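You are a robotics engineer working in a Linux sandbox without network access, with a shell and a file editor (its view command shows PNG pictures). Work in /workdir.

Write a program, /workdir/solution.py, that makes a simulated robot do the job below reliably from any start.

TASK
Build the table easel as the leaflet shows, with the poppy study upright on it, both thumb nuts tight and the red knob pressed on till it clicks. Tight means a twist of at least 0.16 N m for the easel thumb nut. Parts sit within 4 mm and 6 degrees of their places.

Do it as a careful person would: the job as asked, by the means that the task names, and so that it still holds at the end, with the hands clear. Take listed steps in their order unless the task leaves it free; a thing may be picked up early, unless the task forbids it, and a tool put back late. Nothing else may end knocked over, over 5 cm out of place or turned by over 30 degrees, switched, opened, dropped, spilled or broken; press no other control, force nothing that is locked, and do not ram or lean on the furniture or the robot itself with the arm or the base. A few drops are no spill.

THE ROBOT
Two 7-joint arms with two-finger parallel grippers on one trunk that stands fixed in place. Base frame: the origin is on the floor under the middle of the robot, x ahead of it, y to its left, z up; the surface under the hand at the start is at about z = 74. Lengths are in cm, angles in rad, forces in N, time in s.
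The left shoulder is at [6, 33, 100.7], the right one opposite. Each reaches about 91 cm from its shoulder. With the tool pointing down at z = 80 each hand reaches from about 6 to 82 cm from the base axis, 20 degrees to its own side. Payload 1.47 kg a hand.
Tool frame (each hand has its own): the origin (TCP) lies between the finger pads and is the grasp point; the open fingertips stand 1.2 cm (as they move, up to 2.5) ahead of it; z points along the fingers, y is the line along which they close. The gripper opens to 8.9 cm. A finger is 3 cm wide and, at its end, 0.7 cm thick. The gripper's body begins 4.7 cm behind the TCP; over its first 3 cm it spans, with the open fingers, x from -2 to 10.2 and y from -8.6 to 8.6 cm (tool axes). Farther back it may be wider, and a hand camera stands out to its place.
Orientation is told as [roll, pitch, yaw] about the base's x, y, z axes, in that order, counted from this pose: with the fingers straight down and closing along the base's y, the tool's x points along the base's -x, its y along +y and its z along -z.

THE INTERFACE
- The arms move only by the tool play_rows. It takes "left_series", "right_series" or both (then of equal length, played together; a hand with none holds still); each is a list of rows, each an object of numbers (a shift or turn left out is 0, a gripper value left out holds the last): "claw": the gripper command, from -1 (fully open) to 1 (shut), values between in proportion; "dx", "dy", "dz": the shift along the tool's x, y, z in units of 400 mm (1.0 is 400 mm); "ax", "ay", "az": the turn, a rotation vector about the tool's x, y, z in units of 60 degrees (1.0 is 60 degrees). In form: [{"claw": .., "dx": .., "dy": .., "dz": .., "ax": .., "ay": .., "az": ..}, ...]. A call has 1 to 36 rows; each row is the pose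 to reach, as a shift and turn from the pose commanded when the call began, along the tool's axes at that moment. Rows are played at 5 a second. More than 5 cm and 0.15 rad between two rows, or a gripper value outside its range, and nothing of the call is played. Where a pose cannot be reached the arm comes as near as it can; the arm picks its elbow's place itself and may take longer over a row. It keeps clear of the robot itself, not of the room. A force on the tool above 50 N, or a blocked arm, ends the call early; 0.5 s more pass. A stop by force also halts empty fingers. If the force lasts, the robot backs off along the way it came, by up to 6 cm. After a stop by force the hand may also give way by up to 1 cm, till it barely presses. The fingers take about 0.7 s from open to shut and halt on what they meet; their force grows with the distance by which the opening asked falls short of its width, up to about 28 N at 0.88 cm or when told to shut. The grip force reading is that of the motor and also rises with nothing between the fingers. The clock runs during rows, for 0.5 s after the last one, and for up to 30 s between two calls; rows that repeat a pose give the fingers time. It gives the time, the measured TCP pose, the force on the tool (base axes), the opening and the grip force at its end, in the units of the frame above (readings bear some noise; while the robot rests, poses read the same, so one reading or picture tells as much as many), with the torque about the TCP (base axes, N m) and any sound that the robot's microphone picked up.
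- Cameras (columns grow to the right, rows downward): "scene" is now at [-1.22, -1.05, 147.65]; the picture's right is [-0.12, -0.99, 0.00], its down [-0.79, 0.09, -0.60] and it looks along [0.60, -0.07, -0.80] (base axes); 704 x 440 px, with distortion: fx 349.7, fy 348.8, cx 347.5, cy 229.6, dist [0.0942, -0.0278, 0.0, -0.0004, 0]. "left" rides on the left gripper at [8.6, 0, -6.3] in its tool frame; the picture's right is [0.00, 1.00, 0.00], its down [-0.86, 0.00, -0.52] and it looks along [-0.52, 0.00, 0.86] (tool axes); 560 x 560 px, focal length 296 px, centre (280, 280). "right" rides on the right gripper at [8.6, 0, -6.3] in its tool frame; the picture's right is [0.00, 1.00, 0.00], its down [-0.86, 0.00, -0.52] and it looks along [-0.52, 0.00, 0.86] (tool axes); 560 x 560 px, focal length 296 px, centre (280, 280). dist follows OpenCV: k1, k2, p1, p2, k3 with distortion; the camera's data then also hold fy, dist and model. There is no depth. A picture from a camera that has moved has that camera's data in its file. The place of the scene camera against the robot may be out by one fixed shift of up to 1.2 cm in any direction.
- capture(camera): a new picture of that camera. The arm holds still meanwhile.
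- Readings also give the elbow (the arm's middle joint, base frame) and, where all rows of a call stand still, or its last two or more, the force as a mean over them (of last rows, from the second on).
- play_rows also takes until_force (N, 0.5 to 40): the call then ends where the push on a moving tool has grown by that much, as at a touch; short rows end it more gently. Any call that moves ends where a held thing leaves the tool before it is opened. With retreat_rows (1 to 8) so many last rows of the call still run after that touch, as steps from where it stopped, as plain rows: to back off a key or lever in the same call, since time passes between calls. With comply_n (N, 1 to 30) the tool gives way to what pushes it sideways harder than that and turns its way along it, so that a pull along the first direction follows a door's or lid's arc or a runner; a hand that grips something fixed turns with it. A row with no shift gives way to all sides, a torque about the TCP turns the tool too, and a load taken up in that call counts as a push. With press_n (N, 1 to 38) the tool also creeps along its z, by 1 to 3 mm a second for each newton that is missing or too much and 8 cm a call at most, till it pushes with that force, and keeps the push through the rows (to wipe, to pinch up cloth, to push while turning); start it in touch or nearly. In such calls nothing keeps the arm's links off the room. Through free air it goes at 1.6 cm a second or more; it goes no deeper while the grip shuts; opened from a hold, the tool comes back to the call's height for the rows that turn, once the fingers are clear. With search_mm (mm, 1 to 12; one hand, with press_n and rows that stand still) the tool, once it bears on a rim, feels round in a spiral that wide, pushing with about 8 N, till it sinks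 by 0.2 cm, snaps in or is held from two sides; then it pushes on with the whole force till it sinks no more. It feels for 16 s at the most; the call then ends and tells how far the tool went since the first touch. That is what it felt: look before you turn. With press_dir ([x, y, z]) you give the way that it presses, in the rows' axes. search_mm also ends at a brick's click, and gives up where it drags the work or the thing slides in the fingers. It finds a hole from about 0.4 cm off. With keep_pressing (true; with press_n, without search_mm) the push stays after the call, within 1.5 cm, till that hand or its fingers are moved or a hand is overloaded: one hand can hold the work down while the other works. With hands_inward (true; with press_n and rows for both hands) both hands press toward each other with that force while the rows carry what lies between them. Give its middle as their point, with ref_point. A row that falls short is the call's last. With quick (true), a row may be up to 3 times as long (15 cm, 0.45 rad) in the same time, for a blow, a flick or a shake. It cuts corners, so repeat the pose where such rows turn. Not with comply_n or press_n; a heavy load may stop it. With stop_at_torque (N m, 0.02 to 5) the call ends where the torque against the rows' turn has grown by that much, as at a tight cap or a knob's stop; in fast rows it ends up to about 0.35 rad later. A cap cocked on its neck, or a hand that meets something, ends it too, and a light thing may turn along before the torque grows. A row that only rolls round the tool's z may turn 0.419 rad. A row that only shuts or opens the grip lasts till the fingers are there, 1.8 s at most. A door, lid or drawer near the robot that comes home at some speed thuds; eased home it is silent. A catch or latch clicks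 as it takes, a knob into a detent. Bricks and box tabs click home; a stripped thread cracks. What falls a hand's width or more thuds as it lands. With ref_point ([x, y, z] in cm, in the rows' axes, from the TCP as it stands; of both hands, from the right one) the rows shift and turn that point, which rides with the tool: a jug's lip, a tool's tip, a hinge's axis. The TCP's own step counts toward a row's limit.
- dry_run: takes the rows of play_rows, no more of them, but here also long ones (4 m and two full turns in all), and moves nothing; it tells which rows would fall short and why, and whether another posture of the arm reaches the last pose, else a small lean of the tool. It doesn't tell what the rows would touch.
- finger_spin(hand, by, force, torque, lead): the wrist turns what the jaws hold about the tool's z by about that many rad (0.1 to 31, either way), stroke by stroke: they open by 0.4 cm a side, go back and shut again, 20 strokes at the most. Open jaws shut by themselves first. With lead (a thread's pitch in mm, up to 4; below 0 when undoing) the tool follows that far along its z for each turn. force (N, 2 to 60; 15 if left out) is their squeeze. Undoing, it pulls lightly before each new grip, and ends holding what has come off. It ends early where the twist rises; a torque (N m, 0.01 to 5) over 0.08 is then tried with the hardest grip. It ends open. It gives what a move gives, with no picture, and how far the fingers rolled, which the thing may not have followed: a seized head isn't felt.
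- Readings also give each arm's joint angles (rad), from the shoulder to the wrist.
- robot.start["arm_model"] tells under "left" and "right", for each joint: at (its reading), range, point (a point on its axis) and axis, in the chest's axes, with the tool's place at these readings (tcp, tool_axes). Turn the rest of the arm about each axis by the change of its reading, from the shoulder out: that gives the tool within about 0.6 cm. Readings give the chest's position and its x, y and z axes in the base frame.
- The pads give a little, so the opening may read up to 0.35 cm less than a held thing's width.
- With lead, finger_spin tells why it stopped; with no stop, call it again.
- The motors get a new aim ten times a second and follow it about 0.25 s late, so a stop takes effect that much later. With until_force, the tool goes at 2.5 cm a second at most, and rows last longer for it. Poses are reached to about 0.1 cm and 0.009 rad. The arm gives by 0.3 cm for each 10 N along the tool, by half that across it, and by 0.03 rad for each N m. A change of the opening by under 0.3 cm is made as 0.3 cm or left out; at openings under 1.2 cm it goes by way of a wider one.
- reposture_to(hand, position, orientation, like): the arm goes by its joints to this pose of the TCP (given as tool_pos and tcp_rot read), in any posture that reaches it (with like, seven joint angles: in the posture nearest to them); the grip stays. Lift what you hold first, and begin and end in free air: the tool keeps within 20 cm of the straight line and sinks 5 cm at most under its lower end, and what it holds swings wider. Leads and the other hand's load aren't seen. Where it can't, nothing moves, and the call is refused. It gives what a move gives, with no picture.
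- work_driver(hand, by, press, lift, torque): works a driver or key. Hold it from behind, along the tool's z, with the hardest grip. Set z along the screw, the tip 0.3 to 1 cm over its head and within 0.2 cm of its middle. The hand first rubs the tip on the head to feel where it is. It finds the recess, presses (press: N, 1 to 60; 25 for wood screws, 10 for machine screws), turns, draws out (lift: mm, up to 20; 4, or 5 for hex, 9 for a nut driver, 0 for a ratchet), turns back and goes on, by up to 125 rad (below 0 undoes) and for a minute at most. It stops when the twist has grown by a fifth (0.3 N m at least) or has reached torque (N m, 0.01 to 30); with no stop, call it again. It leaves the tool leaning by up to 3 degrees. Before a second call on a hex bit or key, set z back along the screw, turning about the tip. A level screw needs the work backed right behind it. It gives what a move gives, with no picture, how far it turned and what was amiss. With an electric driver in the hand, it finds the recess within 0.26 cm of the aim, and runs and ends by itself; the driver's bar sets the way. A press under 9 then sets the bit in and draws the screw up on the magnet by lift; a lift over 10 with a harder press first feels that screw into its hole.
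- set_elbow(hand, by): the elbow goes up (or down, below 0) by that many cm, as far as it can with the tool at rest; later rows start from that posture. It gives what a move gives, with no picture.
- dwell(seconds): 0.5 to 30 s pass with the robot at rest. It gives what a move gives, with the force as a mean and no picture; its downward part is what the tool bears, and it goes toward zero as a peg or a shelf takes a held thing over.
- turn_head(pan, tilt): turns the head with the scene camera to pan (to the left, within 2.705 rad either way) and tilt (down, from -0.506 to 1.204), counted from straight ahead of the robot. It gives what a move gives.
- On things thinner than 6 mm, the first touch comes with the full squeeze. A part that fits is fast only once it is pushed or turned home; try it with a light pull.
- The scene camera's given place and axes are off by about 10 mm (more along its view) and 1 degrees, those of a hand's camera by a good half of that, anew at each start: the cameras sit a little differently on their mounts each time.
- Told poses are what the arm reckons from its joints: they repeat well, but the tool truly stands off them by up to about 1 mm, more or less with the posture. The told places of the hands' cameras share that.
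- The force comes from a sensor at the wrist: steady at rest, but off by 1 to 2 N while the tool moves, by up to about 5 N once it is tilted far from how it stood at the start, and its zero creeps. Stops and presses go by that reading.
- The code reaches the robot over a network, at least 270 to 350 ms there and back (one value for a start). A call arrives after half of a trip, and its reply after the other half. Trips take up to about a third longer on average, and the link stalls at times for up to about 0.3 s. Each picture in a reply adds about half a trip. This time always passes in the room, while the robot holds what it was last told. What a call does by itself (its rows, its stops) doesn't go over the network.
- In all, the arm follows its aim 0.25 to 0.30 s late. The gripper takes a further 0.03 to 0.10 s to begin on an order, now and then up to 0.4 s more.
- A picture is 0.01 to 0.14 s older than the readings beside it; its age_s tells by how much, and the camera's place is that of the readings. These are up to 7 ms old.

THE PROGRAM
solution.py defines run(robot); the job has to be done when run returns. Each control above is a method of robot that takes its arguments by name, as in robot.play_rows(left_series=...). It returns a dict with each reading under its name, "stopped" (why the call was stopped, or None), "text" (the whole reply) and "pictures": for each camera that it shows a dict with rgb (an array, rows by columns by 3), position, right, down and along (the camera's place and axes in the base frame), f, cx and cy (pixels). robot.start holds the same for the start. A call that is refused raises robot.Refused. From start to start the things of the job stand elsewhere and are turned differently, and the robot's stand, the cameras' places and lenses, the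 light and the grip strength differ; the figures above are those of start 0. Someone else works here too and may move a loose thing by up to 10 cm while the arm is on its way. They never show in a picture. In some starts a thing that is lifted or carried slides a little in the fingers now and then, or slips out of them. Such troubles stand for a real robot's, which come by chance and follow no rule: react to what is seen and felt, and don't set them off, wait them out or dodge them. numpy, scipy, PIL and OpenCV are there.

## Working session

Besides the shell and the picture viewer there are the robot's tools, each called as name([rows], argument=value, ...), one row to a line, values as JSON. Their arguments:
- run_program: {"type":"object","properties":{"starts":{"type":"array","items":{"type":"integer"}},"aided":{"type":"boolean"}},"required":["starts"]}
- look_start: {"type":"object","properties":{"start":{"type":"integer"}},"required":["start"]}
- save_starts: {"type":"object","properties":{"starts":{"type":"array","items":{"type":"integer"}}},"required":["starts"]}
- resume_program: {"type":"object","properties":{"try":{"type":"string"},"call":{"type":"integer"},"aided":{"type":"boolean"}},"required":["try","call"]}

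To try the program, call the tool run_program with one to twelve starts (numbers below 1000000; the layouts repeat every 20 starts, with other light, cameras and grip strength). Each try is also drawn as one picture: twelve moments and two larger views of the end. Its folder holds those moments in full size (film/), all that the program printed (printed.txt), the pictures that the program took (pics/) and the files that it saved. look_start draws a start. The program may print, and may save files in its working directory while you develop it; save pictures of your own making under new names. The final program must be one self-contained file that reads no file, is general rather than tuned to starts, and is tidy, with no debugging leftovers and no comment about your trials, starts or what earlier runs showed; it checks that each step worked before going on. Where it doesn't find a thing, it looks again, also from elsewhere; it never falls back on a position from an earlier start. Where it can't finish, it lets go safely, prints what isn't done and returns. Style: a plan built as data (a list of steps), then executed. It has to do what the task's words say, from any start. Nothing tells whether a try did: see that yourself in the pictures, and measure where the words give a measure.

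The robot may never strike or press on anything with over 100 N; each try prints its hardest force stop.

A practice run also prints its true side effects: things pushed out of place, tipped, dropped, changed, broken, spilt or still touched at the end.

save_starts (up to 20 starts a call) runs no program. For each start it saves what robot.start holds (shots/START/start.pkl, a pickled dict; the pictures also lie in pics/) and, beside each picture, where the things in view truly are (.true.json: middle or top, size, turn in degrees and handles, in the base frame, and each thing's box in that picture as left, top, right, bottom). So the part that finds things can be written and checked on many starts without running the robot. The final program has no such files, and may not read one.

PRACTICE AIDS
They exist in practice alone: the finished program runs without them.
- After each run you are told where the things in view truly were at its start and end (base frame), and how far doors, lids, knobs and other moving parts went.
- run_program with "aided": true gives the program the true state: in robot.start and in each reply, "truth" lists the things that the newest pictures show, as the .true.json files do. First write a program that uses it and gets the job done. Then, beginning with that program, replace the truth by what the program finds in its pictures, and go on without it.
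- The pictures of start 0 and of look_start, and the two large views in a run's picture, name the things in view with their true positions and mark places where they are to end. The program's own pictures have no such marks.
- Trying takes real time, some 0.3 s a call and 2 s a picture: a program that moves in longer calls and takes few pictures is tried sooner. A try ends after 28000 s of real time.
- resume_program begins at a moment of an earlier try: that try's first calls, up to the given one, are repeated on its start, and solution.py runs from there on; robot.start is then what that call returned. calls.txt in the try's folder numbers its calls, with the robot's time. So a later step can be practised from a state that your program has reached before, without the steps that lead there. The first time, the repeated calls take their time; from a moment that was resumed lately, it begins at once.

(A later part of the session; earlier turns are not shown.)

View /workdir/v/mleft.png

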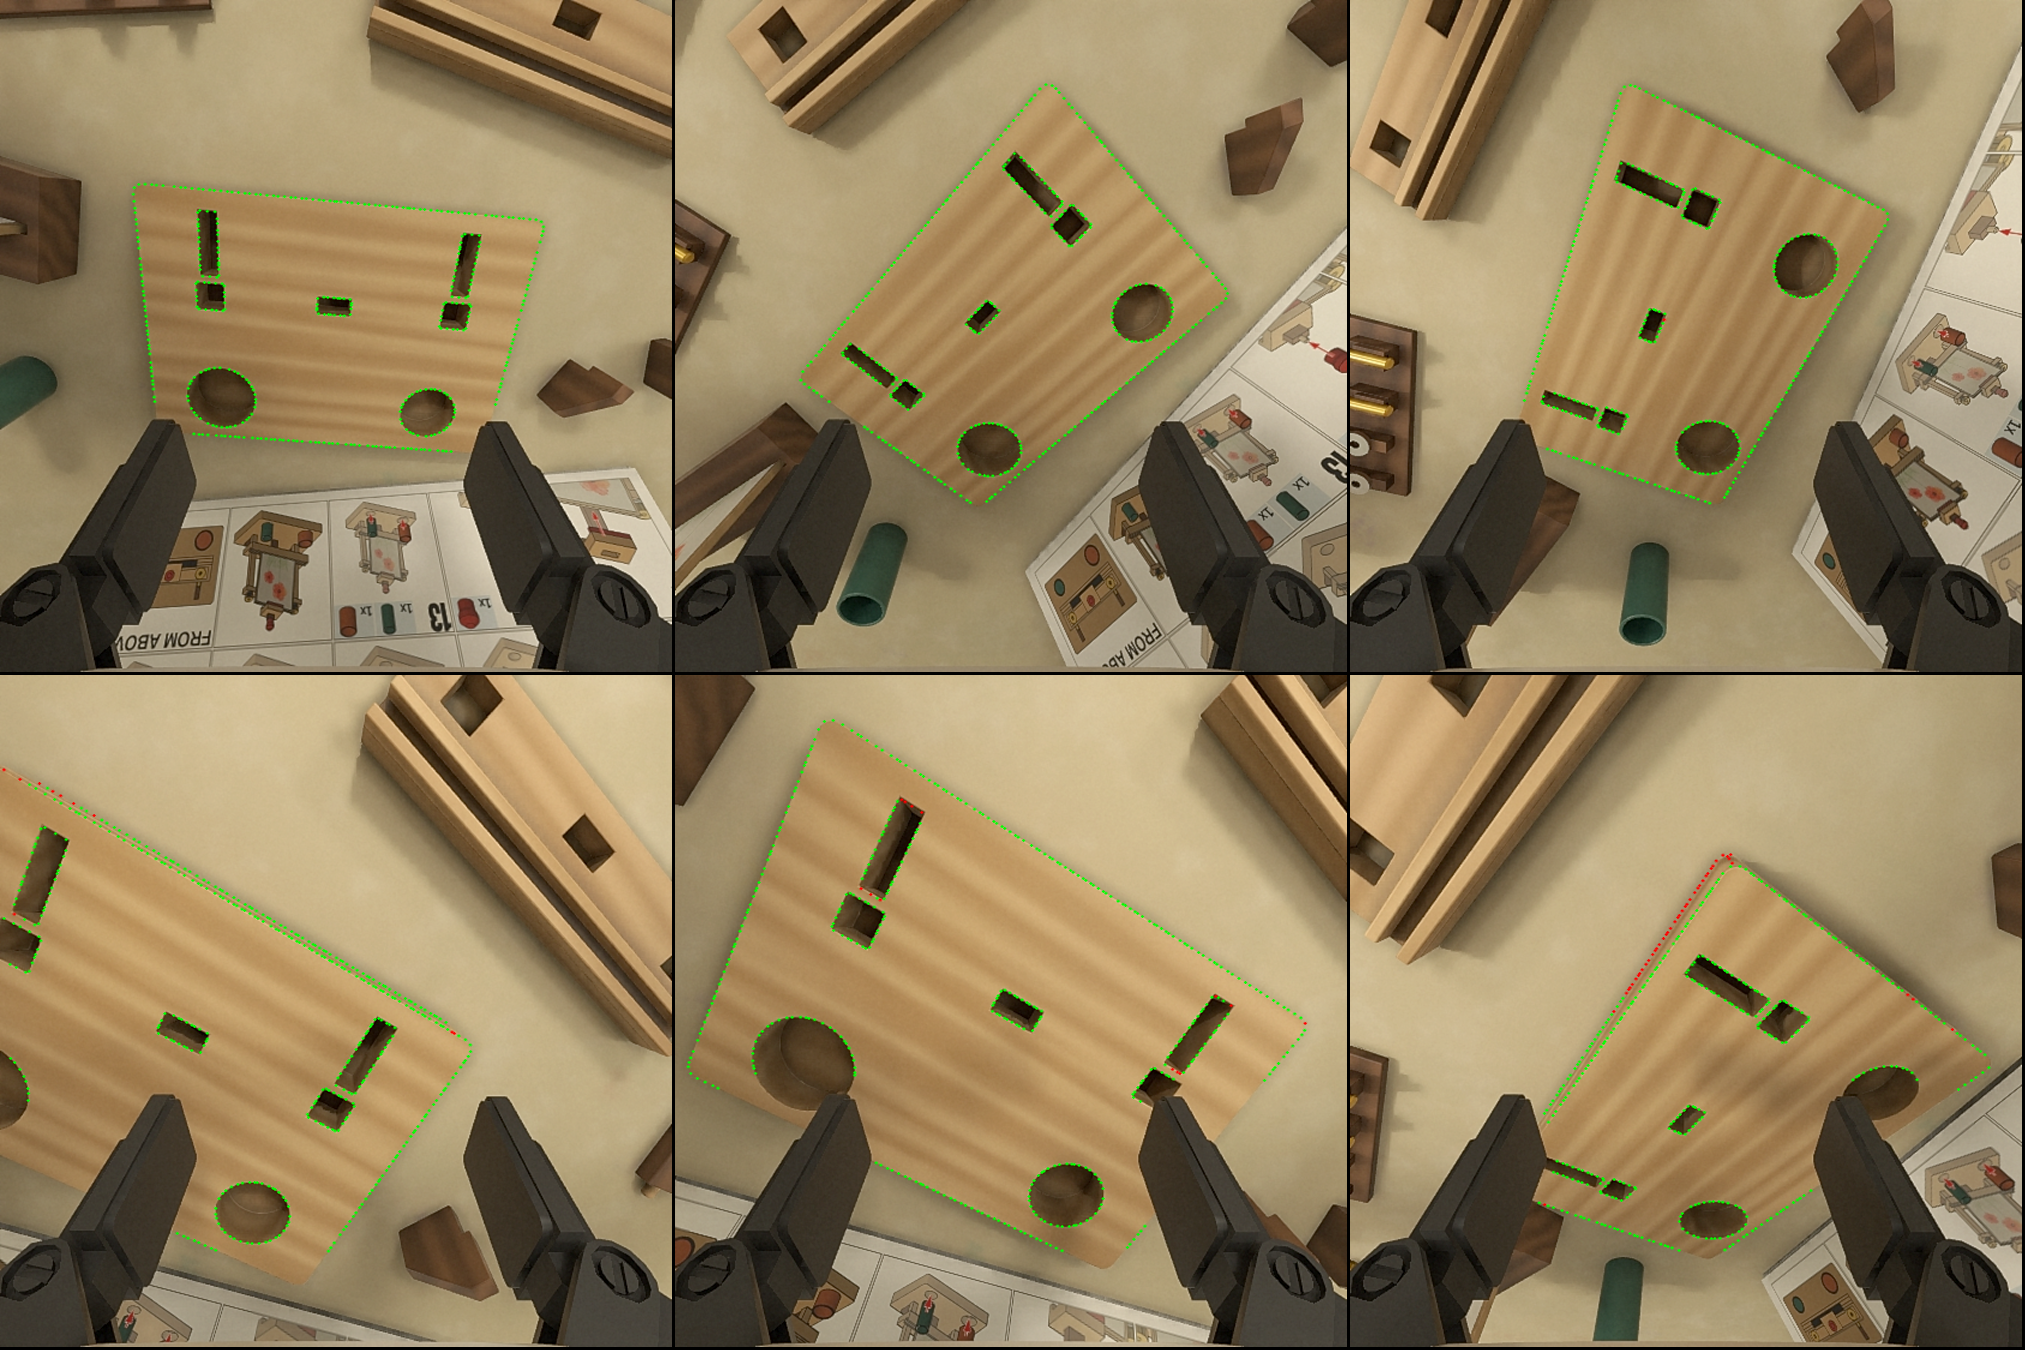

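```bash
cd /workdir && ls -la . src runs && cat src/a_math.py src/b_shapes.py
```

```text
.:
total 96
drwxr-xr-x  8 agent agent 4096 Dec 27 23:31 .
drwxr-xr-x 22 root  root  4096 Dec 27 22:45 ..
-rw-r--r--  1 agent agent 2491 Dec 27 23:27 ba0.py
-rw-r--r--  1 agent agent  176 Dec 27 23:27 cal12L.npy
-rw-r--r--  1 agent agent  176 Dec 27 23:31 cal12left.npy
-rw-r--r--  1 agent agent  176 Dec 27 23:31 cal12right.npy
-rw-r--r--  1 agent agent 1851 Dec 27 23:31 dev.py
-rw-r--r--  1 agent agent  852 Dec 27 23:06 geo.py
-rw-r--r--  1 agent agent 1673 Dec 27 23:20 kin0.py
-rw-r--r--  1 agent agent 2005 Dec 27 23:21 lib0.py
-rw-r--r--  1 agent agent  666 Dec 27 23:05 montage.py
drwxr-xr-x  2 agent agent 4096 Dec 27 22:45 pics
drwxr-xr-x  7 agent agent 4096 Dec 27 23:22 runs
drwxr-xr-x 22 agent agent 4096 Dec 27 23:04 shots
-rw-r--r--  1 agent agent 6727 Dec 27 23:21 solution.py
drwxr-xr-x  2 agent agent 4096 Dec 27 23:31 src
drwxr-xr-x  3 agent agent 4096 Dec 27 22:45 start0
-rw-r--r--  1 agent agent 4021 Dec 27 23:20 t0.py
-rw-r--r--  1 agent agent 1525 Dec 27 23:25 t1.py
-rw-r--r--  1 agent agent 2166 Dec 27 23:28 t2.py
-rw-r--r--  1 agent agent  783 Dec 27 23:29 t3.py
-rw-r--r--  1 agent agent 1785 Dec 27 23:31 t4.py
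drwxr-xr-x  2 agent agent 4096 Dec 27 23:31 v

runs:
total 28
drwxr-xr-x 7 agent agent 4096 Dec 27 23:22 .
drwxr-xr-x 8 agent agent 4096 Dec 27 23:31 ..
drwxr-xr-x 3 agent agent 4096 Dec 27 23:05 002_start12
drwxr-xr-x 4 agent agent 4096 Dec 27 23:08 003_start12
drwxr-xr-x 4 agent agent 4096 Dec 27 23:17 004_start12
drwxr-xr-x 4 agent agent 4096 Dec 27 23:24 005_start11
drwxr-xr-x 4 agent agent 4096 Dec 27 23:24 005_start13

src:
total 36
drwxr-xr-x 2 agent agent 4096 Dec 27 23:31 .
drwxr-xr-x 8 agent agent 4096 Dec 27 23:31 ..
-rw-r--r-- 1 agent agent 5734 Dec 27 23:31 a_math.py
-rw-r--r-- 1 agent agent 5540 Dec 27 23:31 b_shapes.py
-rw-r--r-- 1 agent agent 9581 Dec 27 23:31 d_vision.py
"""Builds the table easel from its loose parts, in the order of the leaflet.

The hand cameras are calibrated on the fingers and the easel base. Every part is found by its
colour and outline and then located by fitting its edges. A part is gripped in a way that suits
both its pick-up and its place, lined up with its place by sight, and pushed home by feel.
Lengths are in cm, angles in rad, poses are 4 x 4 matrices in the robot's base frame.
"""
import itertools
from dataclasses import dataclass, field

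import cv2
import numpy as np
from scipy import ndimage
from scipy.spatial.transform import Rotation

# ---------------------------------------------------------------------------- poses and boxes

X, Y, Z = np.eye(3)
PI = np.pi
TABLE = 74.0


def unit(v):
    v = np.asarray(v, float)
    return v / np.maximum(np.linalg.norm(v, axis=-1, keepdims=True), 1e-12)


def pose(position=(0, 0, 0), axes=None):
    T = np.eye(4)
    T[:3, 3] = position
    if axes is not None:
        T[:3, :3] = axes
    return T


def shift(x=0.0, y=0.0, z=0.0):
    return pose((x, y, z))


def turn(axis, angle):
    return pose(axes=cv2.Rodrigues(np.asarray(axis, float) * angle)[0])


def inv(T):
    return pose(-T[:3, :3].T @ T[:3, 3], T[:3, :3].T)


def moved(T, points):
    return np.asarray(points, float) @ T[:3, :3].T + T[:3, 3]


def from_twist(v):
    """The pose for a shift (first three numbers) and a rotation vector (last three)."""
    return pose(v[:3], cv2.Rodrigues(np.array(v[3:], float))[0])


def to_twist(T):
    return np.r_[T[:3, 3], Rotation.from_matrix(T[:3, :3]).as_rotvec()]


def gap(A, B):
    """Distance and angle between two poses."""
    v = to_twist(inv(A) @ B)
    return np.linalg.norm(v[:3]), np.linalg.norm(v[3:])


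def between(A, B, shares):
    v = to_twist(inv(A) @ B)
    return [A @ from_twist(v * s) for s in shares]


def yaw_of(T):
    return np.arctan2(T[1, 0], T[0, 0])


def wrapped(angle):
    return (angle + PI) % (2 * PI) - PI


class Boxes:
    """A set of oriented boxes: middles, axes (as columns) and half sizes."""

    def __init__(self, middle=(), axes=(), half=()):
        self.middle = np.reshape(np.asarray(middle, float), (-1, 3))
        self.axes = np.reshape(np.asarray(axes, float), (-1, 3, 3))
        self.half = np.reshape(np.asarray(half, float), (-1, 3))

    @staticmethod
    def of(*corner_pairs):
        lo, hi = np.array(corner_pairs, float).transpose(1, 0, 2)
        return Boxes((lo + hi) / 2, [np.eye(3)] * len(lo), abs(hi - lo) / 2)

    @staticmethod
    def join(sets):
        sets = [Boxes()] + list(sets)
        return Boxes(*(np.concatenate([getattr(s, k) for s in sets])
                       for k in ("middle", "axes", "half")))

    def __len__(self):
        return len(self.middle)

    def __add__(self, other):
        return Boxes.join([self, other])

    def __getitem__(self, index):
        return Boxes(self.middle[index], self.axes[index], self.half[index])

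    def at(self, T):
        """The boxes carried to one pose, or to each of several poses in turn."""
        T = np.reshape(T, (-1, 1, 4, 4))
        middle = (T[..., :3, :3] @ self.middle[..., None])[..., 0] + T[..., :3, 3]
        return Boxes(middle, T[..., :3, :3] @ self.axes, np.tile(self.half, (len(T), 1)))

    def grown(self, by):
        return Boxes(self.middle, self.axes, np.maximum(self.half + by, 0.01))

    def extent(self):
        return (abs(self.axes) @ self.half[..., None])[..., 0]

    def corners(self):
        signs = np.array(list(itertools.product((-1, 1), repeat=3)))
        return self.middle[:, None] + (self.half[:, None] * signs) @ self.axes.transpose(0, 2, 1)

    def hide(self, points, eye):
        """Which of the points have a box between them and the eye."""
        if not len(self) or not len(points):
            return np.zeros(len(points), bool)
        start = ((eye - self.middle)[:, None] @ self.axes)
        way = (points - eye) @ self.axes
        way = np.where(abs(way) < 1e-9, 1e-9, way)
        a, b = (-self.half[:, None] - start) / way, (self.half[:, None] - start) / way
        enter, leave = np.minimum(a, b).max(2), np.maximum(a, b).min(2)
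        return ((enter < leave) & (enter < 1) & (leave > 0)).any(0)

    def clearance(self, others, enough=3.0):
        """For each box its gap to the nearest of the others, by separating axes."""
        result = np.full(len(self), float(enough))
        if not len(self) or not len(others):
            return result
        near = np.ones((len(self), len(others)), bool)
        mine, theirs = self.extent() + enough, others.extent()
        for k in range(3):
            near &= (abs(self.middle[:, k, None] - others.middle[:, k])
                     < mine[:, k, None] + theirs[:, k])
        i, j = np.nonzero(near)
        C = self.axes[i].transpose(0, 2, 1) @ others.axes[j]
        t = ((others.middle[j] - self.middle[i])[:, None] @ self.axes[i])[:, 0]
        a, b, A = self.half[i], others.half[j], abs(C)
        best = np.maximum((abs(t) - a - (A @ b[..., None])[..., 0]).max(1),
                          (abs(t[:, None] @ C)[:, 0] - b - (a[:, None] @ A)[:, 0]).max(1))
        for m, n in itertools.product(range(3), repeat=2):
            m1, m2, n1, n2 = (m + 1) % 3, (m + 2) % 3, (n + 1) % 3, (n + 2) % 3
            apart = (abs(t[:, m2] * C[:, m1, n] - t[:, m1] * C[:, m2, n])
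                     - a[:, m1] * A[:, m2, n] - a[:, m2] * A[:, m1, n]
                     - b[:, n1] * A[:, m, n2] - b[:, n2] * A[:, m, n1])
            length = np.sqrt(np.maximum(1 - C[:, m, n] ** 2, 0))
            best = np.maximum(best, np.where(length > 0.05, apart / (length + 1e-9), -np.inf))
        np.minimum.at(result, i, best)
        return result


# ---------------------------------------------------------------------------- shapes

def spread(n):
    """n numbers in 0..1 such that those under any limit lie evenly along the list."""
    return (np.arange(n) * 0.61803398875 + 0.3) % 1


class Shape:
    """What a thing looks like (edge points, round flanks) and the room that it takes (boxes)."""
    SPACING = 0.12

    def __init__(self, colour=None):
        self.colour = colour
        self.edges = np.zeros((0, 14))    # point, tangent, the two faces' normals, rank, spacing
        self.flanks = []
        self.hull = Boxes()
        self.core = Boxes()

    def _add(self, points, tangents, normal_a, normal_b, spacing):
        n = len(points)
        columns = [np.broadcast_to(v, (n, 3)) for v in (points, tangents, normal_a, normal_b)]
        self.edges = np.vstack([self.edges, np.column_stack(columns + [spread(n), [spacing] * n])])
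        return self

    def line(self, a, b, normal_a, normal_b):
        a, b = np.asarray(a, float), np.asarray(b, float)
        length = np.linalg.norm(b - a)
        inset = min(0.12, length / 3) / length
        shares = np.linspace(inset, 1 - inset, max(1, int(length / self.SPACING) - 1))
        return self._add(a + shares[:, None] * (b - a), unit(b - a), normal_a, normal_b,
                         self.SPACING)

    def ring(self, middle, axis, radius, hole=False, faces=((1, 0), (0, 1))):
        """A round edge; faces gives its two faces' normals as (along the axis, outward)."""
        n = max(24, int(2 * PI * radius / self.SPACING))
        a = (np.arange(n)[:, None] + 0.5) * 2 * PI / n
        u = unit(np.cross(axis, X if abs(axis[0]) < 0.5 else Y))
        out = np.cos(a) * u + np.sin(a) * np.cross(axis, u)
        normals = [unit(s * axis + r * out) for s, r in (((1, 0), (1, 0)) if hole else faces)]
        return self._add(middle + radius * out, np.cross(axis, out), *normals, 2 * PI * radius / n)

    def window(self, x, y, z, half_x, half_y, side=1):
        """The rim of an oblong hole in a level face."""
        c = [(x + i * half_x, y + j * half_y, z) for i, j in ((-1, -1), (1, -1), (1, 1), (-1, 1))]
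        for k in range(4):
            self.line(c[k - 1], c[k], side * Z, side * Z)
        return self

    def prism(self, outline, axis, lo, hi):
        """A counter-clockwise outline, drawn out along x (outline in y, z) or z (in x, y)."""
        u, v, w = (Y, Z, X) if axis == "x" else (X, Y, Z)
        corners = np.array([a * u + b * v for a, b in outline])
        sides = np.roll(corners, -1, 0) - corners
        normals = unit(np.cross(sides, w))
        for k, corner in enumerate(corners):
            for level, face in ((lo, -w), (hi, w)):
                self.line(corner + level * w, corner + sides[k] + level * w, normals[k], face)
            if np.cross(normals[k - 1], normals[k]) @ w > 0.55:
                self.line(corner + lo * w, corner + hi * w, normals[k - 1], normals[k])
        return self

    def solid(self, lo, hi):
        self.hull += Boxes.of((lo, hi))
        self.core += Boxes.of((lo, hi)).grown(-0.03)
        return self

    def block(self, lo, hi):
        outline = [(lo[0], lo[1]), (hi[0], lo[1]), (hi[0], hi[1]), (lo[0], hi[1])]
        return self.prism(outline, "z", lo[2], hi[2]).solid(lo, hi)

    def rod(self, radius, lo, hi, axis=Z, ends=(True, True)):
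        """A cylinder about an axis through the origin."""
        self.flanks.append((lo * axis, hi * axis, radius))
        for level, side, shown in zip((lo, hi), (-1, 1), ends):
            if shown:
                self.ring(level * axis, side * axis, radius)
        upright = np.eye(4) if axis[2] else turn(X, -PI / 2)
        for angle in np.arange(4) * PI / 4 if radius > 1.5 else (0, PI / 2):
            wide, narrow = radius * np.array((0.97, 0.4) if radius > 1.5 else (1.0, 0.65))
            self.hull += Boxes.of(((-wide, -narrow, lo), (wide, narrow, hi))).at(
                upright @ turn(Z, angle))
        inner = 0.68 * radius
        self.core += Boxes.of(((-inner, -inner, lo + 0.03), (inner, inner, hi - 0.03))).at(upright)
        return self

    def outline(self, eye, spacing):
        """Points and tangents of the edges that face the eye, about spacing (rad) apart."""
        e = self.edges
        sight = eye - e[:, :3]
        distance = np.linalg.norm(sight, axis=1)
        facing = np.maximum((e[:, 6:9] * sight).sum(1), (e[:, 9:12] * sight).sum(1)) / distance
        across = np.linalg.norm(np.cross(e[:, 3:6], sight), axis=1) / distance
        keep = (facing > 0.03) & (e[:, 12] * spacing < e[:, 13] * across / distance)
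        points, tangents = [e[keep, :3]], [e[keep, 3:6]]
        for a, b, radius in self.flanks:
            axis = unit(b - a)
            out = eye - a - axis * ((eye - a) @ axis)
            far = np.linalg.norm(out)
            if far > 1.2 * radius:
                away = np.linalg.norm(eye - (a + b) / 2)
                n = max(1, int(np.linalg.norm(b - a) * far / away ** 2 / spacing))
                line = a + (np.arange(n)[:, None] + 0.5) / n * (b - a)
                for side in (-1, 1):
                    lean = radius / far
                    normal = (lean * out + side * np.sqrt(1 - lean ** 2) * np.cross(axis, out))
                    points.append(line + radius * normal / far)
                    tangents.append(np.tile(axis, (n, 1)))
        points, tangents = np.vstack(points), np.vstack(tangents)
        keep = ~self.core.hide(points, eye)
        return points[keep], tangents[keep]
```

```bash
cd /workdir && cat src/d_vision.py dev.py geo.py t4.py
```

```text
# ---------------------------------------------------------------------------- fitting edges

class Guess:
    """A pose that is known roughly, with the covariance of a twist in its own axes."""

    def __init__(self, T=None, cm=0.1, rad=0.01):
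        self.T = np.eye(4) if T is None else np.array(T)
        self.doubt(cm, rad)

    def doubt(self, cm, rad, axes=None):
        """Sets the uncertainty; with axes, the figures hold along those of the parent frame."""
        self.cov = np.diag(np.r_[np.ones(3) * cm, np.ones(3) * rad] ** 2)
        if axes is not None:
            into = np.kron(np.eye(2), self.T[:3, :3].T @ axes)
            self.cov = into @ self.cov @ into.T
        return self

    def sigma(self, point=(0, 0, 0)):
        """The standard deviation of a point that rides with the pose, along its own axes."""
        J = np.hstack([np.eye(3), np.cross(np.eye(3), point).T])
        return np.sqrt(np.diag(J @ self.cov @ J.T))


def resolve(chain):
    """The product of a chain of poses and guesses, and the frame of each guess in it."""
    T, frames = np.eye(4), []
    for link in chain:
        T = T @ (link.T if isinstance(link, Guess) else link)
        if isinstance(link, Guess):
            frames.append((link, T))
    return T, frames


class View:
    """One picture, with the chain of poses that leads to its camera."""
    MIX = np.array([[0.33, 0.45, 0.22], [1.3, -1.3, 0.0], [0.45, 0.45, -0.9]], np.float32)

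    def __init__(self, picture, chain, hand):
        self.rgb = np.asarray(picture["rgb"])[..., :3]
        self.chain, self.hand = chain, hand
        self.f = float(picture["f"])
        self.centre = np.array([picture["cx"], picture["cy"]], float) - 0.5
        self.size = np.array(self.rgb.shape[1::-1])
        mixed = cv2.transform(self.rgb.astype(np.float32), self.MIX)
        smooth = cv2.GaussianBlur(mixed, (0, 0), 0.6)
        smooth[..., 1:] = cv2.GaussianBlur(mixed[..., 1:], (0, 0), 1.0)
        light = cv2.GaussianBlur(smooth[..., 0], (0, 0), 6.0)[..., None] + 40
        self.slopes = [cv2.Scharr(smooth, cv2.CV_32F, *d) / (32 * light) for d in ((1, 0), (0, 1))]

    @property
    def T(self):
        return resolve(self.chain)[0]

    def project(self, points):
        local = moved(inv(self.T), points)
        depth = np.maximum(local[..., 2:], 1e-3)
        return self.f * local[..., :2] / depth + self.centre, depth[..., 0]

    def contains(self, pixels, border=4):
        return ((pixels > border) & (pixels < self.size - 1 - border)).all(-1)

    def strength(self, pixels, normals, reach):
        """How clear an edge lies at each step along the normals, from -reach to reach."""
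        steps = np.arange(-reach, reach + 1, dtype=np.float32)
        grid = pixels[:, None] + steps[:, None] * normals[:, None]
        along = (normals[:, ::-1] * (1, -1))[:, None]
        grids = [np.float32(grid + k * along) for k in (-1.3, 0, 1.3)]
        gx, gy = (sum(cv2.remap(s, g, None, cv2.INTER_LINEAR) for g in grids) / 3
                  for s in self.slopes)
        nx, ny = np.float32(normals.T)[:, :, None, None]
        across = np.linalg.norm(gx * nx + gy * ny, axis=2)
        return np.maximum(across - 0.5 * np.linalg.norm(gx * ny - gy * nx, axis=2), 0)


class Sighting:
    """The edges of one shape that a view should show, and where the picture has them."""
    STEP = 4.0
    FAINT = 0.02

    def __init__(self, view, shape, chain, blockers=None):
        self.view, self.shape, self.chain = view, shape, chain
        self.blockers = Boxes() if blockers is None else blockers
        self.select()

    def select(self):
        T, eye = resolve(self.chain)[0], self.view.T[:3, 3]
        points, tangents = self.shape.outline(moved(inv(T), eye), self.STEP / self.view.f)
        pixels, depth = self.view.project(moved(T, points))
        keep = np.flatnonzero(self.view.contains(pixels) & (depth > 2))
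        keep = keep[~self.blockers.hide(moved(T, points[keep]), eye)]
        self.points, self.tangents = points[keep], tangents[keep]
        self.miss = np.full(len(keep), np.inf)
        self.trust = np.zeros(len(keep))

    def __len__(self):
        return len(self.points)

    def linearise(self, free):
        """Pixels, edge normals, and how the edges move along those with the free guesses."""
        T, own = resolve(self.chain)
        C, others = resolve(self.view.chain)
        world = moved(T, self.points)
        local = moved(inv(C), world)
        flat = local[:, :2] / local[:, 2:]
        t = self.tangents @ T[:3, :3].T @ C[:3, :3]
        normals = unit(t[:, :2] - flat * t[:, 2:])[:, ::-1] * (1, -1)
        pull = np.column_stack([normals, -(normals * flat).sum(1)]) * self.view.f / local[:, 2:]
        pull = pull @ C[:3, :3].T
        J = np.zeros((len(world), 6 * len(free)))
        for frames, sign in ((own, 1), (others, -1)):
            for guess, F in frames:
                if guess in free:
                    k = 6 * free.index(guess)
                    J[:, k:k + 3] += sign * pull @ F[:3, :3]
                    J[:, k + 3:k + 6] += sign * np.cross(world - F[:3, 3], pull) @ F[:3, :3]
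        return self.view.f * flat + self.view.centre, normals, J

    def match(self, reach):
        """Takes for each point the clearest edge nearby."""
        pixels, normals, _ = self.linearise([])
        g = self.view.strength(pixels, normals, int(np.ceil(reach)) + 1)
        left, mid, right = g[:, :-2], g[:, 1:-1], g[:, 2:]
        steps = np.arange(mid.shape[1]) - mid.shape[1] // 2
        peak = (mid >= left) & (mid > right)
        offset = steps + peak * 0.5 * (right - left) / np.maximum(2 * mid - left - right, 1e-9)
        clear = peak * mid ** 2 / (mid ** 2 + self.FAINT ** 2)
        rows, best = np.arange(len(g)), (clear / (1 + (offset / reach * 1.5) ** 2)).argmax(1)
        self.found = pixels + offset[rows, best, None] * normals
        self.trust = clear[rows, best]
        self.miss = offset[rows, best]

    def support(self):
        """The number of points that lie on an edge of the picture."""
        return float((np.minimum(self.trust / 0.4, 1) * (abs(self.miss) < 1.2)).sum())


def support(sightings):
    """The share of the expected edges that the pictures bear out."""
    return sum(s.support() for s in sightings) / max(sum(len(s) for s in sightings), 12)


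def search(sightings, guess):
    """Moves a guess to where the edges agree best, anywhere within its uncertainty."""
    root = np.linalg.cholesky(guess.cov + 1e-12 * np.eye(6))
    tables, slopes = [], []
    parts = [(s, *s.linearise([guess])) for s in sightings if len(s)]
    if not parts:
        return
    swing = np.percentile(np.linalg.norm(np.vstack([p[3] for p in parts]) @ root, axis=1), 90)
    if swing < 0.8:
        return
    reach = int(min(3 * swing + 2, 70))
    every = max(1, sum(len(p[0]) for p in parts) // 220)
    for s, pixels, normals, J in parts:
        g = s.view.strength(pixels[::every], normals[::every], reach)
        tables.append(g ** 2 / (g ** 2 + (1.5 * s.FAINT) ** 2))
        slopes.append(J[::every] @ root)
    table, slope = np.vstack(tables), np.float32(np.vstack(slopes))
    table = np.pad(table - ndimage.uniform_filter1d(table, 9) * 0.5, ((0, 0), (1, 1)))
    first = (np.arange(len(table)) * table.shape[1])[:, None]
    random = np.random.default_rng(0)
    tried, blur = np.vstack([np.zeros(6), random.normal(size=(2500, 6)) * 1.2]), min(swing / 4, 4)
    for _ in range(6):
        soft = ndimage.gaussian_filter1d(table, max(blur, 0.6)).ravel()
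        at = np.clip(slope @ np.float32(tried.T) + reach + 1.5, 0, table.shape[1] - 1)
        score = soft[first + at.astype(np.int32)].mean(0)
        score = score / max(score.max(), 1e-6) - 0.008 * (tried ** 2).sum(1)
        best = tried[np.argsort(-score)[:40]]
        stiffness = slope.T @ slope / len(slope) / max(blur, 0.5) ** 2 + 4 * np.eye(6)
        jitter = random.normal(size=(1000, 6)) @ np.linalg.inv(np.linalg.cholesky(stiffness))
        tried, blur = np.vstack([best, np.repeat(best, 25, 0) + 0.6 * jitter]), blur * 0.6
    guess.T = guess.T @ from_twist(root @ best[0])


def fit(sightings, free, rough=(), reaches=(3.5, 2.5, 1.8)):
    """Adjusts the free guesses so that the edges meet; the rough ones are searched for first."""
    before = [g.T.copy() for g in free]
    prior = np.zeros((6 * len(free),) * 2)
    for k, g in enumerate(free):
        prior[6 * k:6 * k + 6, 6 * k:6 * k + 6] = np.linalg.inv(g.cov + 1e-12 * np.eye(6))
    for guess, which in rough:
        search(which, guess)
        for s in sightings:
            if any(link is guess for link in s.chain + s.view.chain):
                s.select()
    sightings = [s for s in sightings if len(s)]
    H = prior
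    for reach in reaches:
        for s in sightings:
            s.match(reach)
        for scale in (reach / 2, reach / 3, reach / 3):
            away = np.concatenate([to_twist(inv(T) @ g.T) for T, g in zip(before, free)])
            H, b = prior.copy(), -prior @ away
            for s in sightings:
                pixels, normals, J = s.linearise(free)
                s.miss = ((s.found - pixels) * normals).sum(1)
                weight = 1.5 * s.trust / (1 + (s.miss / scale) ** 2) ** 2
                H += J.T @ (weight[:, None] * J)
                b += J.T @ (weight * s.miss)
            for g, step in zip(free, np.linalg.solve(H, b).reshape(-1, 6)):
                g.T = g.T @ from_twist(step)
    cov = np.linalg.inv(H)
    for k, g in enumerate(free):
        g.cov = cov[6 * k:6 * k + 6, 6 * k:6 * k + 6]


"""development helpers (not part of the solution)"""
import glob,pickle,json,sys,os,time
import numpy as np, cv2
from geo import load, loadpic
def source(parts=None):
    return ''.join(open(f).read() for f in sorted(glob.glob('/workdir/src/[a-y]_*.py')) if parts is None or os.path.basename(f)[0] in parts)
def overlay(sightings,scale=2,crop=None,view=None,gamma=0.8):
    v=view or sightings[0].view
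    im=cv2.resize(v.rgb[:,:,::-1],None,fx=scale,fy=scale,interpolation=cv2.INTER_CUBIC); im=(255*(im/255.)**gamma).astype(np.uint8).copy()
    allp=[]
    for s in sightings:
        if s.view is not v or not len(s): continue
        px,n,_=s.linearise([]); allp.append(px)
        for p,m,t in zip(px,s.miss,s.trust):
            c=(0,255,0) if abs(m)<1.2 and t>0.3 else (0,0,255)
            cv2.circle(im,tuple(np.round(((p+.5)*scale-.5)*16).astype(int)),14,c,-1,cv2.LINE_AA,4)
    if crop is True and allp:
        a=np.vstack(allp); lo=np.maximum(a.min(0)-15,0); hi=a.max(0)+15; crop=(lo[0],hi[0],lo[1],hi[1])
    if crop is not None and crop is not True:
        x0,x1,y0,y1=[int(k*scale) for k in crop]; im=im[y0:y1,x0:x1]
    return im
def tile(ims,out,width=2000,labels=None):
    rows=[];cur=[];w=0
    for k,i in enumerate(ims):
        if labels is not None:
            i=i.copy(); cv2.putText(i,str(labels[k]),(3,14),0,0.5,(0,0,0),3); cv2.putText(i,str(labels[k]),(3,14),0,0.5,(0,255,255),1)
        if cur and w+i.shape[1]>width: rows.append(cur);cur=[];w=0
        cur.append(i);w+=i.shape[1]+3
    rows.append(cur); R=[]
    for r in rows:
        h=max(i.shape[0] for i in r); R.append(np.hstack([np.pad(i,((0,h-i.shape[0]+3),(0,3),(0,0))) for i in r]))
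    w=max(r.shape[1] for r in R); cv2.imwrite(out,np.vstack([np.pad(r,((0,0),(0,w-r.shape[1]),(0,0))) for r in R]))
np.set_printoptions(precision=3,suppress=True,linewidth=200)
import numpy as np, pickle, json, cv2
def load(s): return pickle.load(open(f'/workdir/shots/{s}/start.pkl','rb'))
def loadpic(path):
    j=json.load(open(path.replace('.png','.json')))
    p={k:(np.array(v) if isinstance(v,list) else v) for k,v in j.items()}
    p['rgb']=cv2.imread(path)[:,:,::-1].copy()
    return p
def ray(p,u,v):
    x=(u-p['cx'])/p['f']; y=(v-p['cy'])/p.get('fy',p['f'])
    if 'dist' in p:
        K=np.eye(3); x,y=cv2.undistortPoints(np.array([[[x,y]]],float),K,np.array(p['dist'],float))[0,0]
    d=p['along']+x*p['right']+y*p['down']; return d/np.linalg.norm(d)
def hit(p,u,v,z):
    d=ray(p,u,v); return p['position']+d*(z-p['position'][2])/d[2]
def tri(obs):
    A=np.zeros((3,3));b=np.zeros(3)
    for p,u,v in obs:
        d=ray(p,u,v); M=np.eye(3)-np.outer(d,d); A+=M; b+=M@p['position']
    return np.linalg.solve(A,b)
from dev import *
exec(source('abd'))
from t2 import grid,stack,TT
def base_shape():
    s=Shape()
    c=0.45
    s.prism([(-11.5+c,-8),(11.5-c,-8),(11.5-.13,-8+.13),(11.5,-8+c),(11.5,8-c),(11.5-.13,8-.13),(11.5-c,8),(-11.5+c,8),(-11.5+.13,8-.13),(-11.5,8-c),(-11.5,-8+c),(-11.5+.13,-8+.13)],'z',0,2.8).solid((-11.3,-7.8,0),(11.3,7.8,2.8))
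    for x in(-7.5,7.5): s.window(x,2,2.8,.84,.84).window(x,5.05,2.8,.54,1.84)
    s.window(0,2,2.8,1.04,.54).ring(np.array([-7,-5,2.8]),Z,2.27,hole=True).ring(np.array([7,-5,2.8]),Z,1.87,hole=True)
    return s
def campose(p): return pose(p['position'],Rotation.from_matrix(np.stack([p['right'],p['down'],p['along']],1)).as_matrix())
al=np.array([-0.5175,0,0.8557]); MOUNT=pose((8.62,0,-6.28),np.stack([Y,np.cross(al,Y),al],1))
def hand(T): return Boxes.of(((-1.8,4.3,-5),(1.8,8,1.4)),((-1.8,-8,-5),(1.8,-4.3,1.4)),((-3,-6,-10),(3,6,-3.8))).at(T@inv(MOUNT))
if __name__=='__main__':
  B=base_shape()
  for side in('left','right'):
    cal=Guess(cm=.5,rad=.01); base=Guess(shift(49.6,-8.5,74)@turn(Z,np.radians(85.6)),(.1,.1,.03),(.001,.001,.01))
    S=[];D=[]
    for f in sorted(glob.glob(f'runs/004_start12/pics/*_{side}.png'))[1:]:
        p=loadpic(f); C=campose(p); d=Guess(cm=.06,rad=.002); v=View(p,[C,d,cal],hand(C))
        s=Sighting(v,B,[base],v.hand)
        if len(s)>40: S.append(s);D.append(d)
    t=time.time()
    fit(S,[cal,base],[(cal,S)]); cal.doubt(.5,.01); base.doubt((.1,.1,.03),(.001,.001,.01))
    fit(S,[cal,base]+D); print(time.time()-t,to_twist(cal.T),np.sqrt(np.diag(cal.cov)),to_twist(base.T))
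    for s,d in zip(S,D): print(len(s),round(support([s]),2),np.median(abs(s.miss)).round(2),to_twist(d.T))
    np.save(f'cal12{side}.npy',to_twist(cal.T))
    tile([overlay([s],1.2) for s in S[:6]],f'v/m{side}.png',2100)
```

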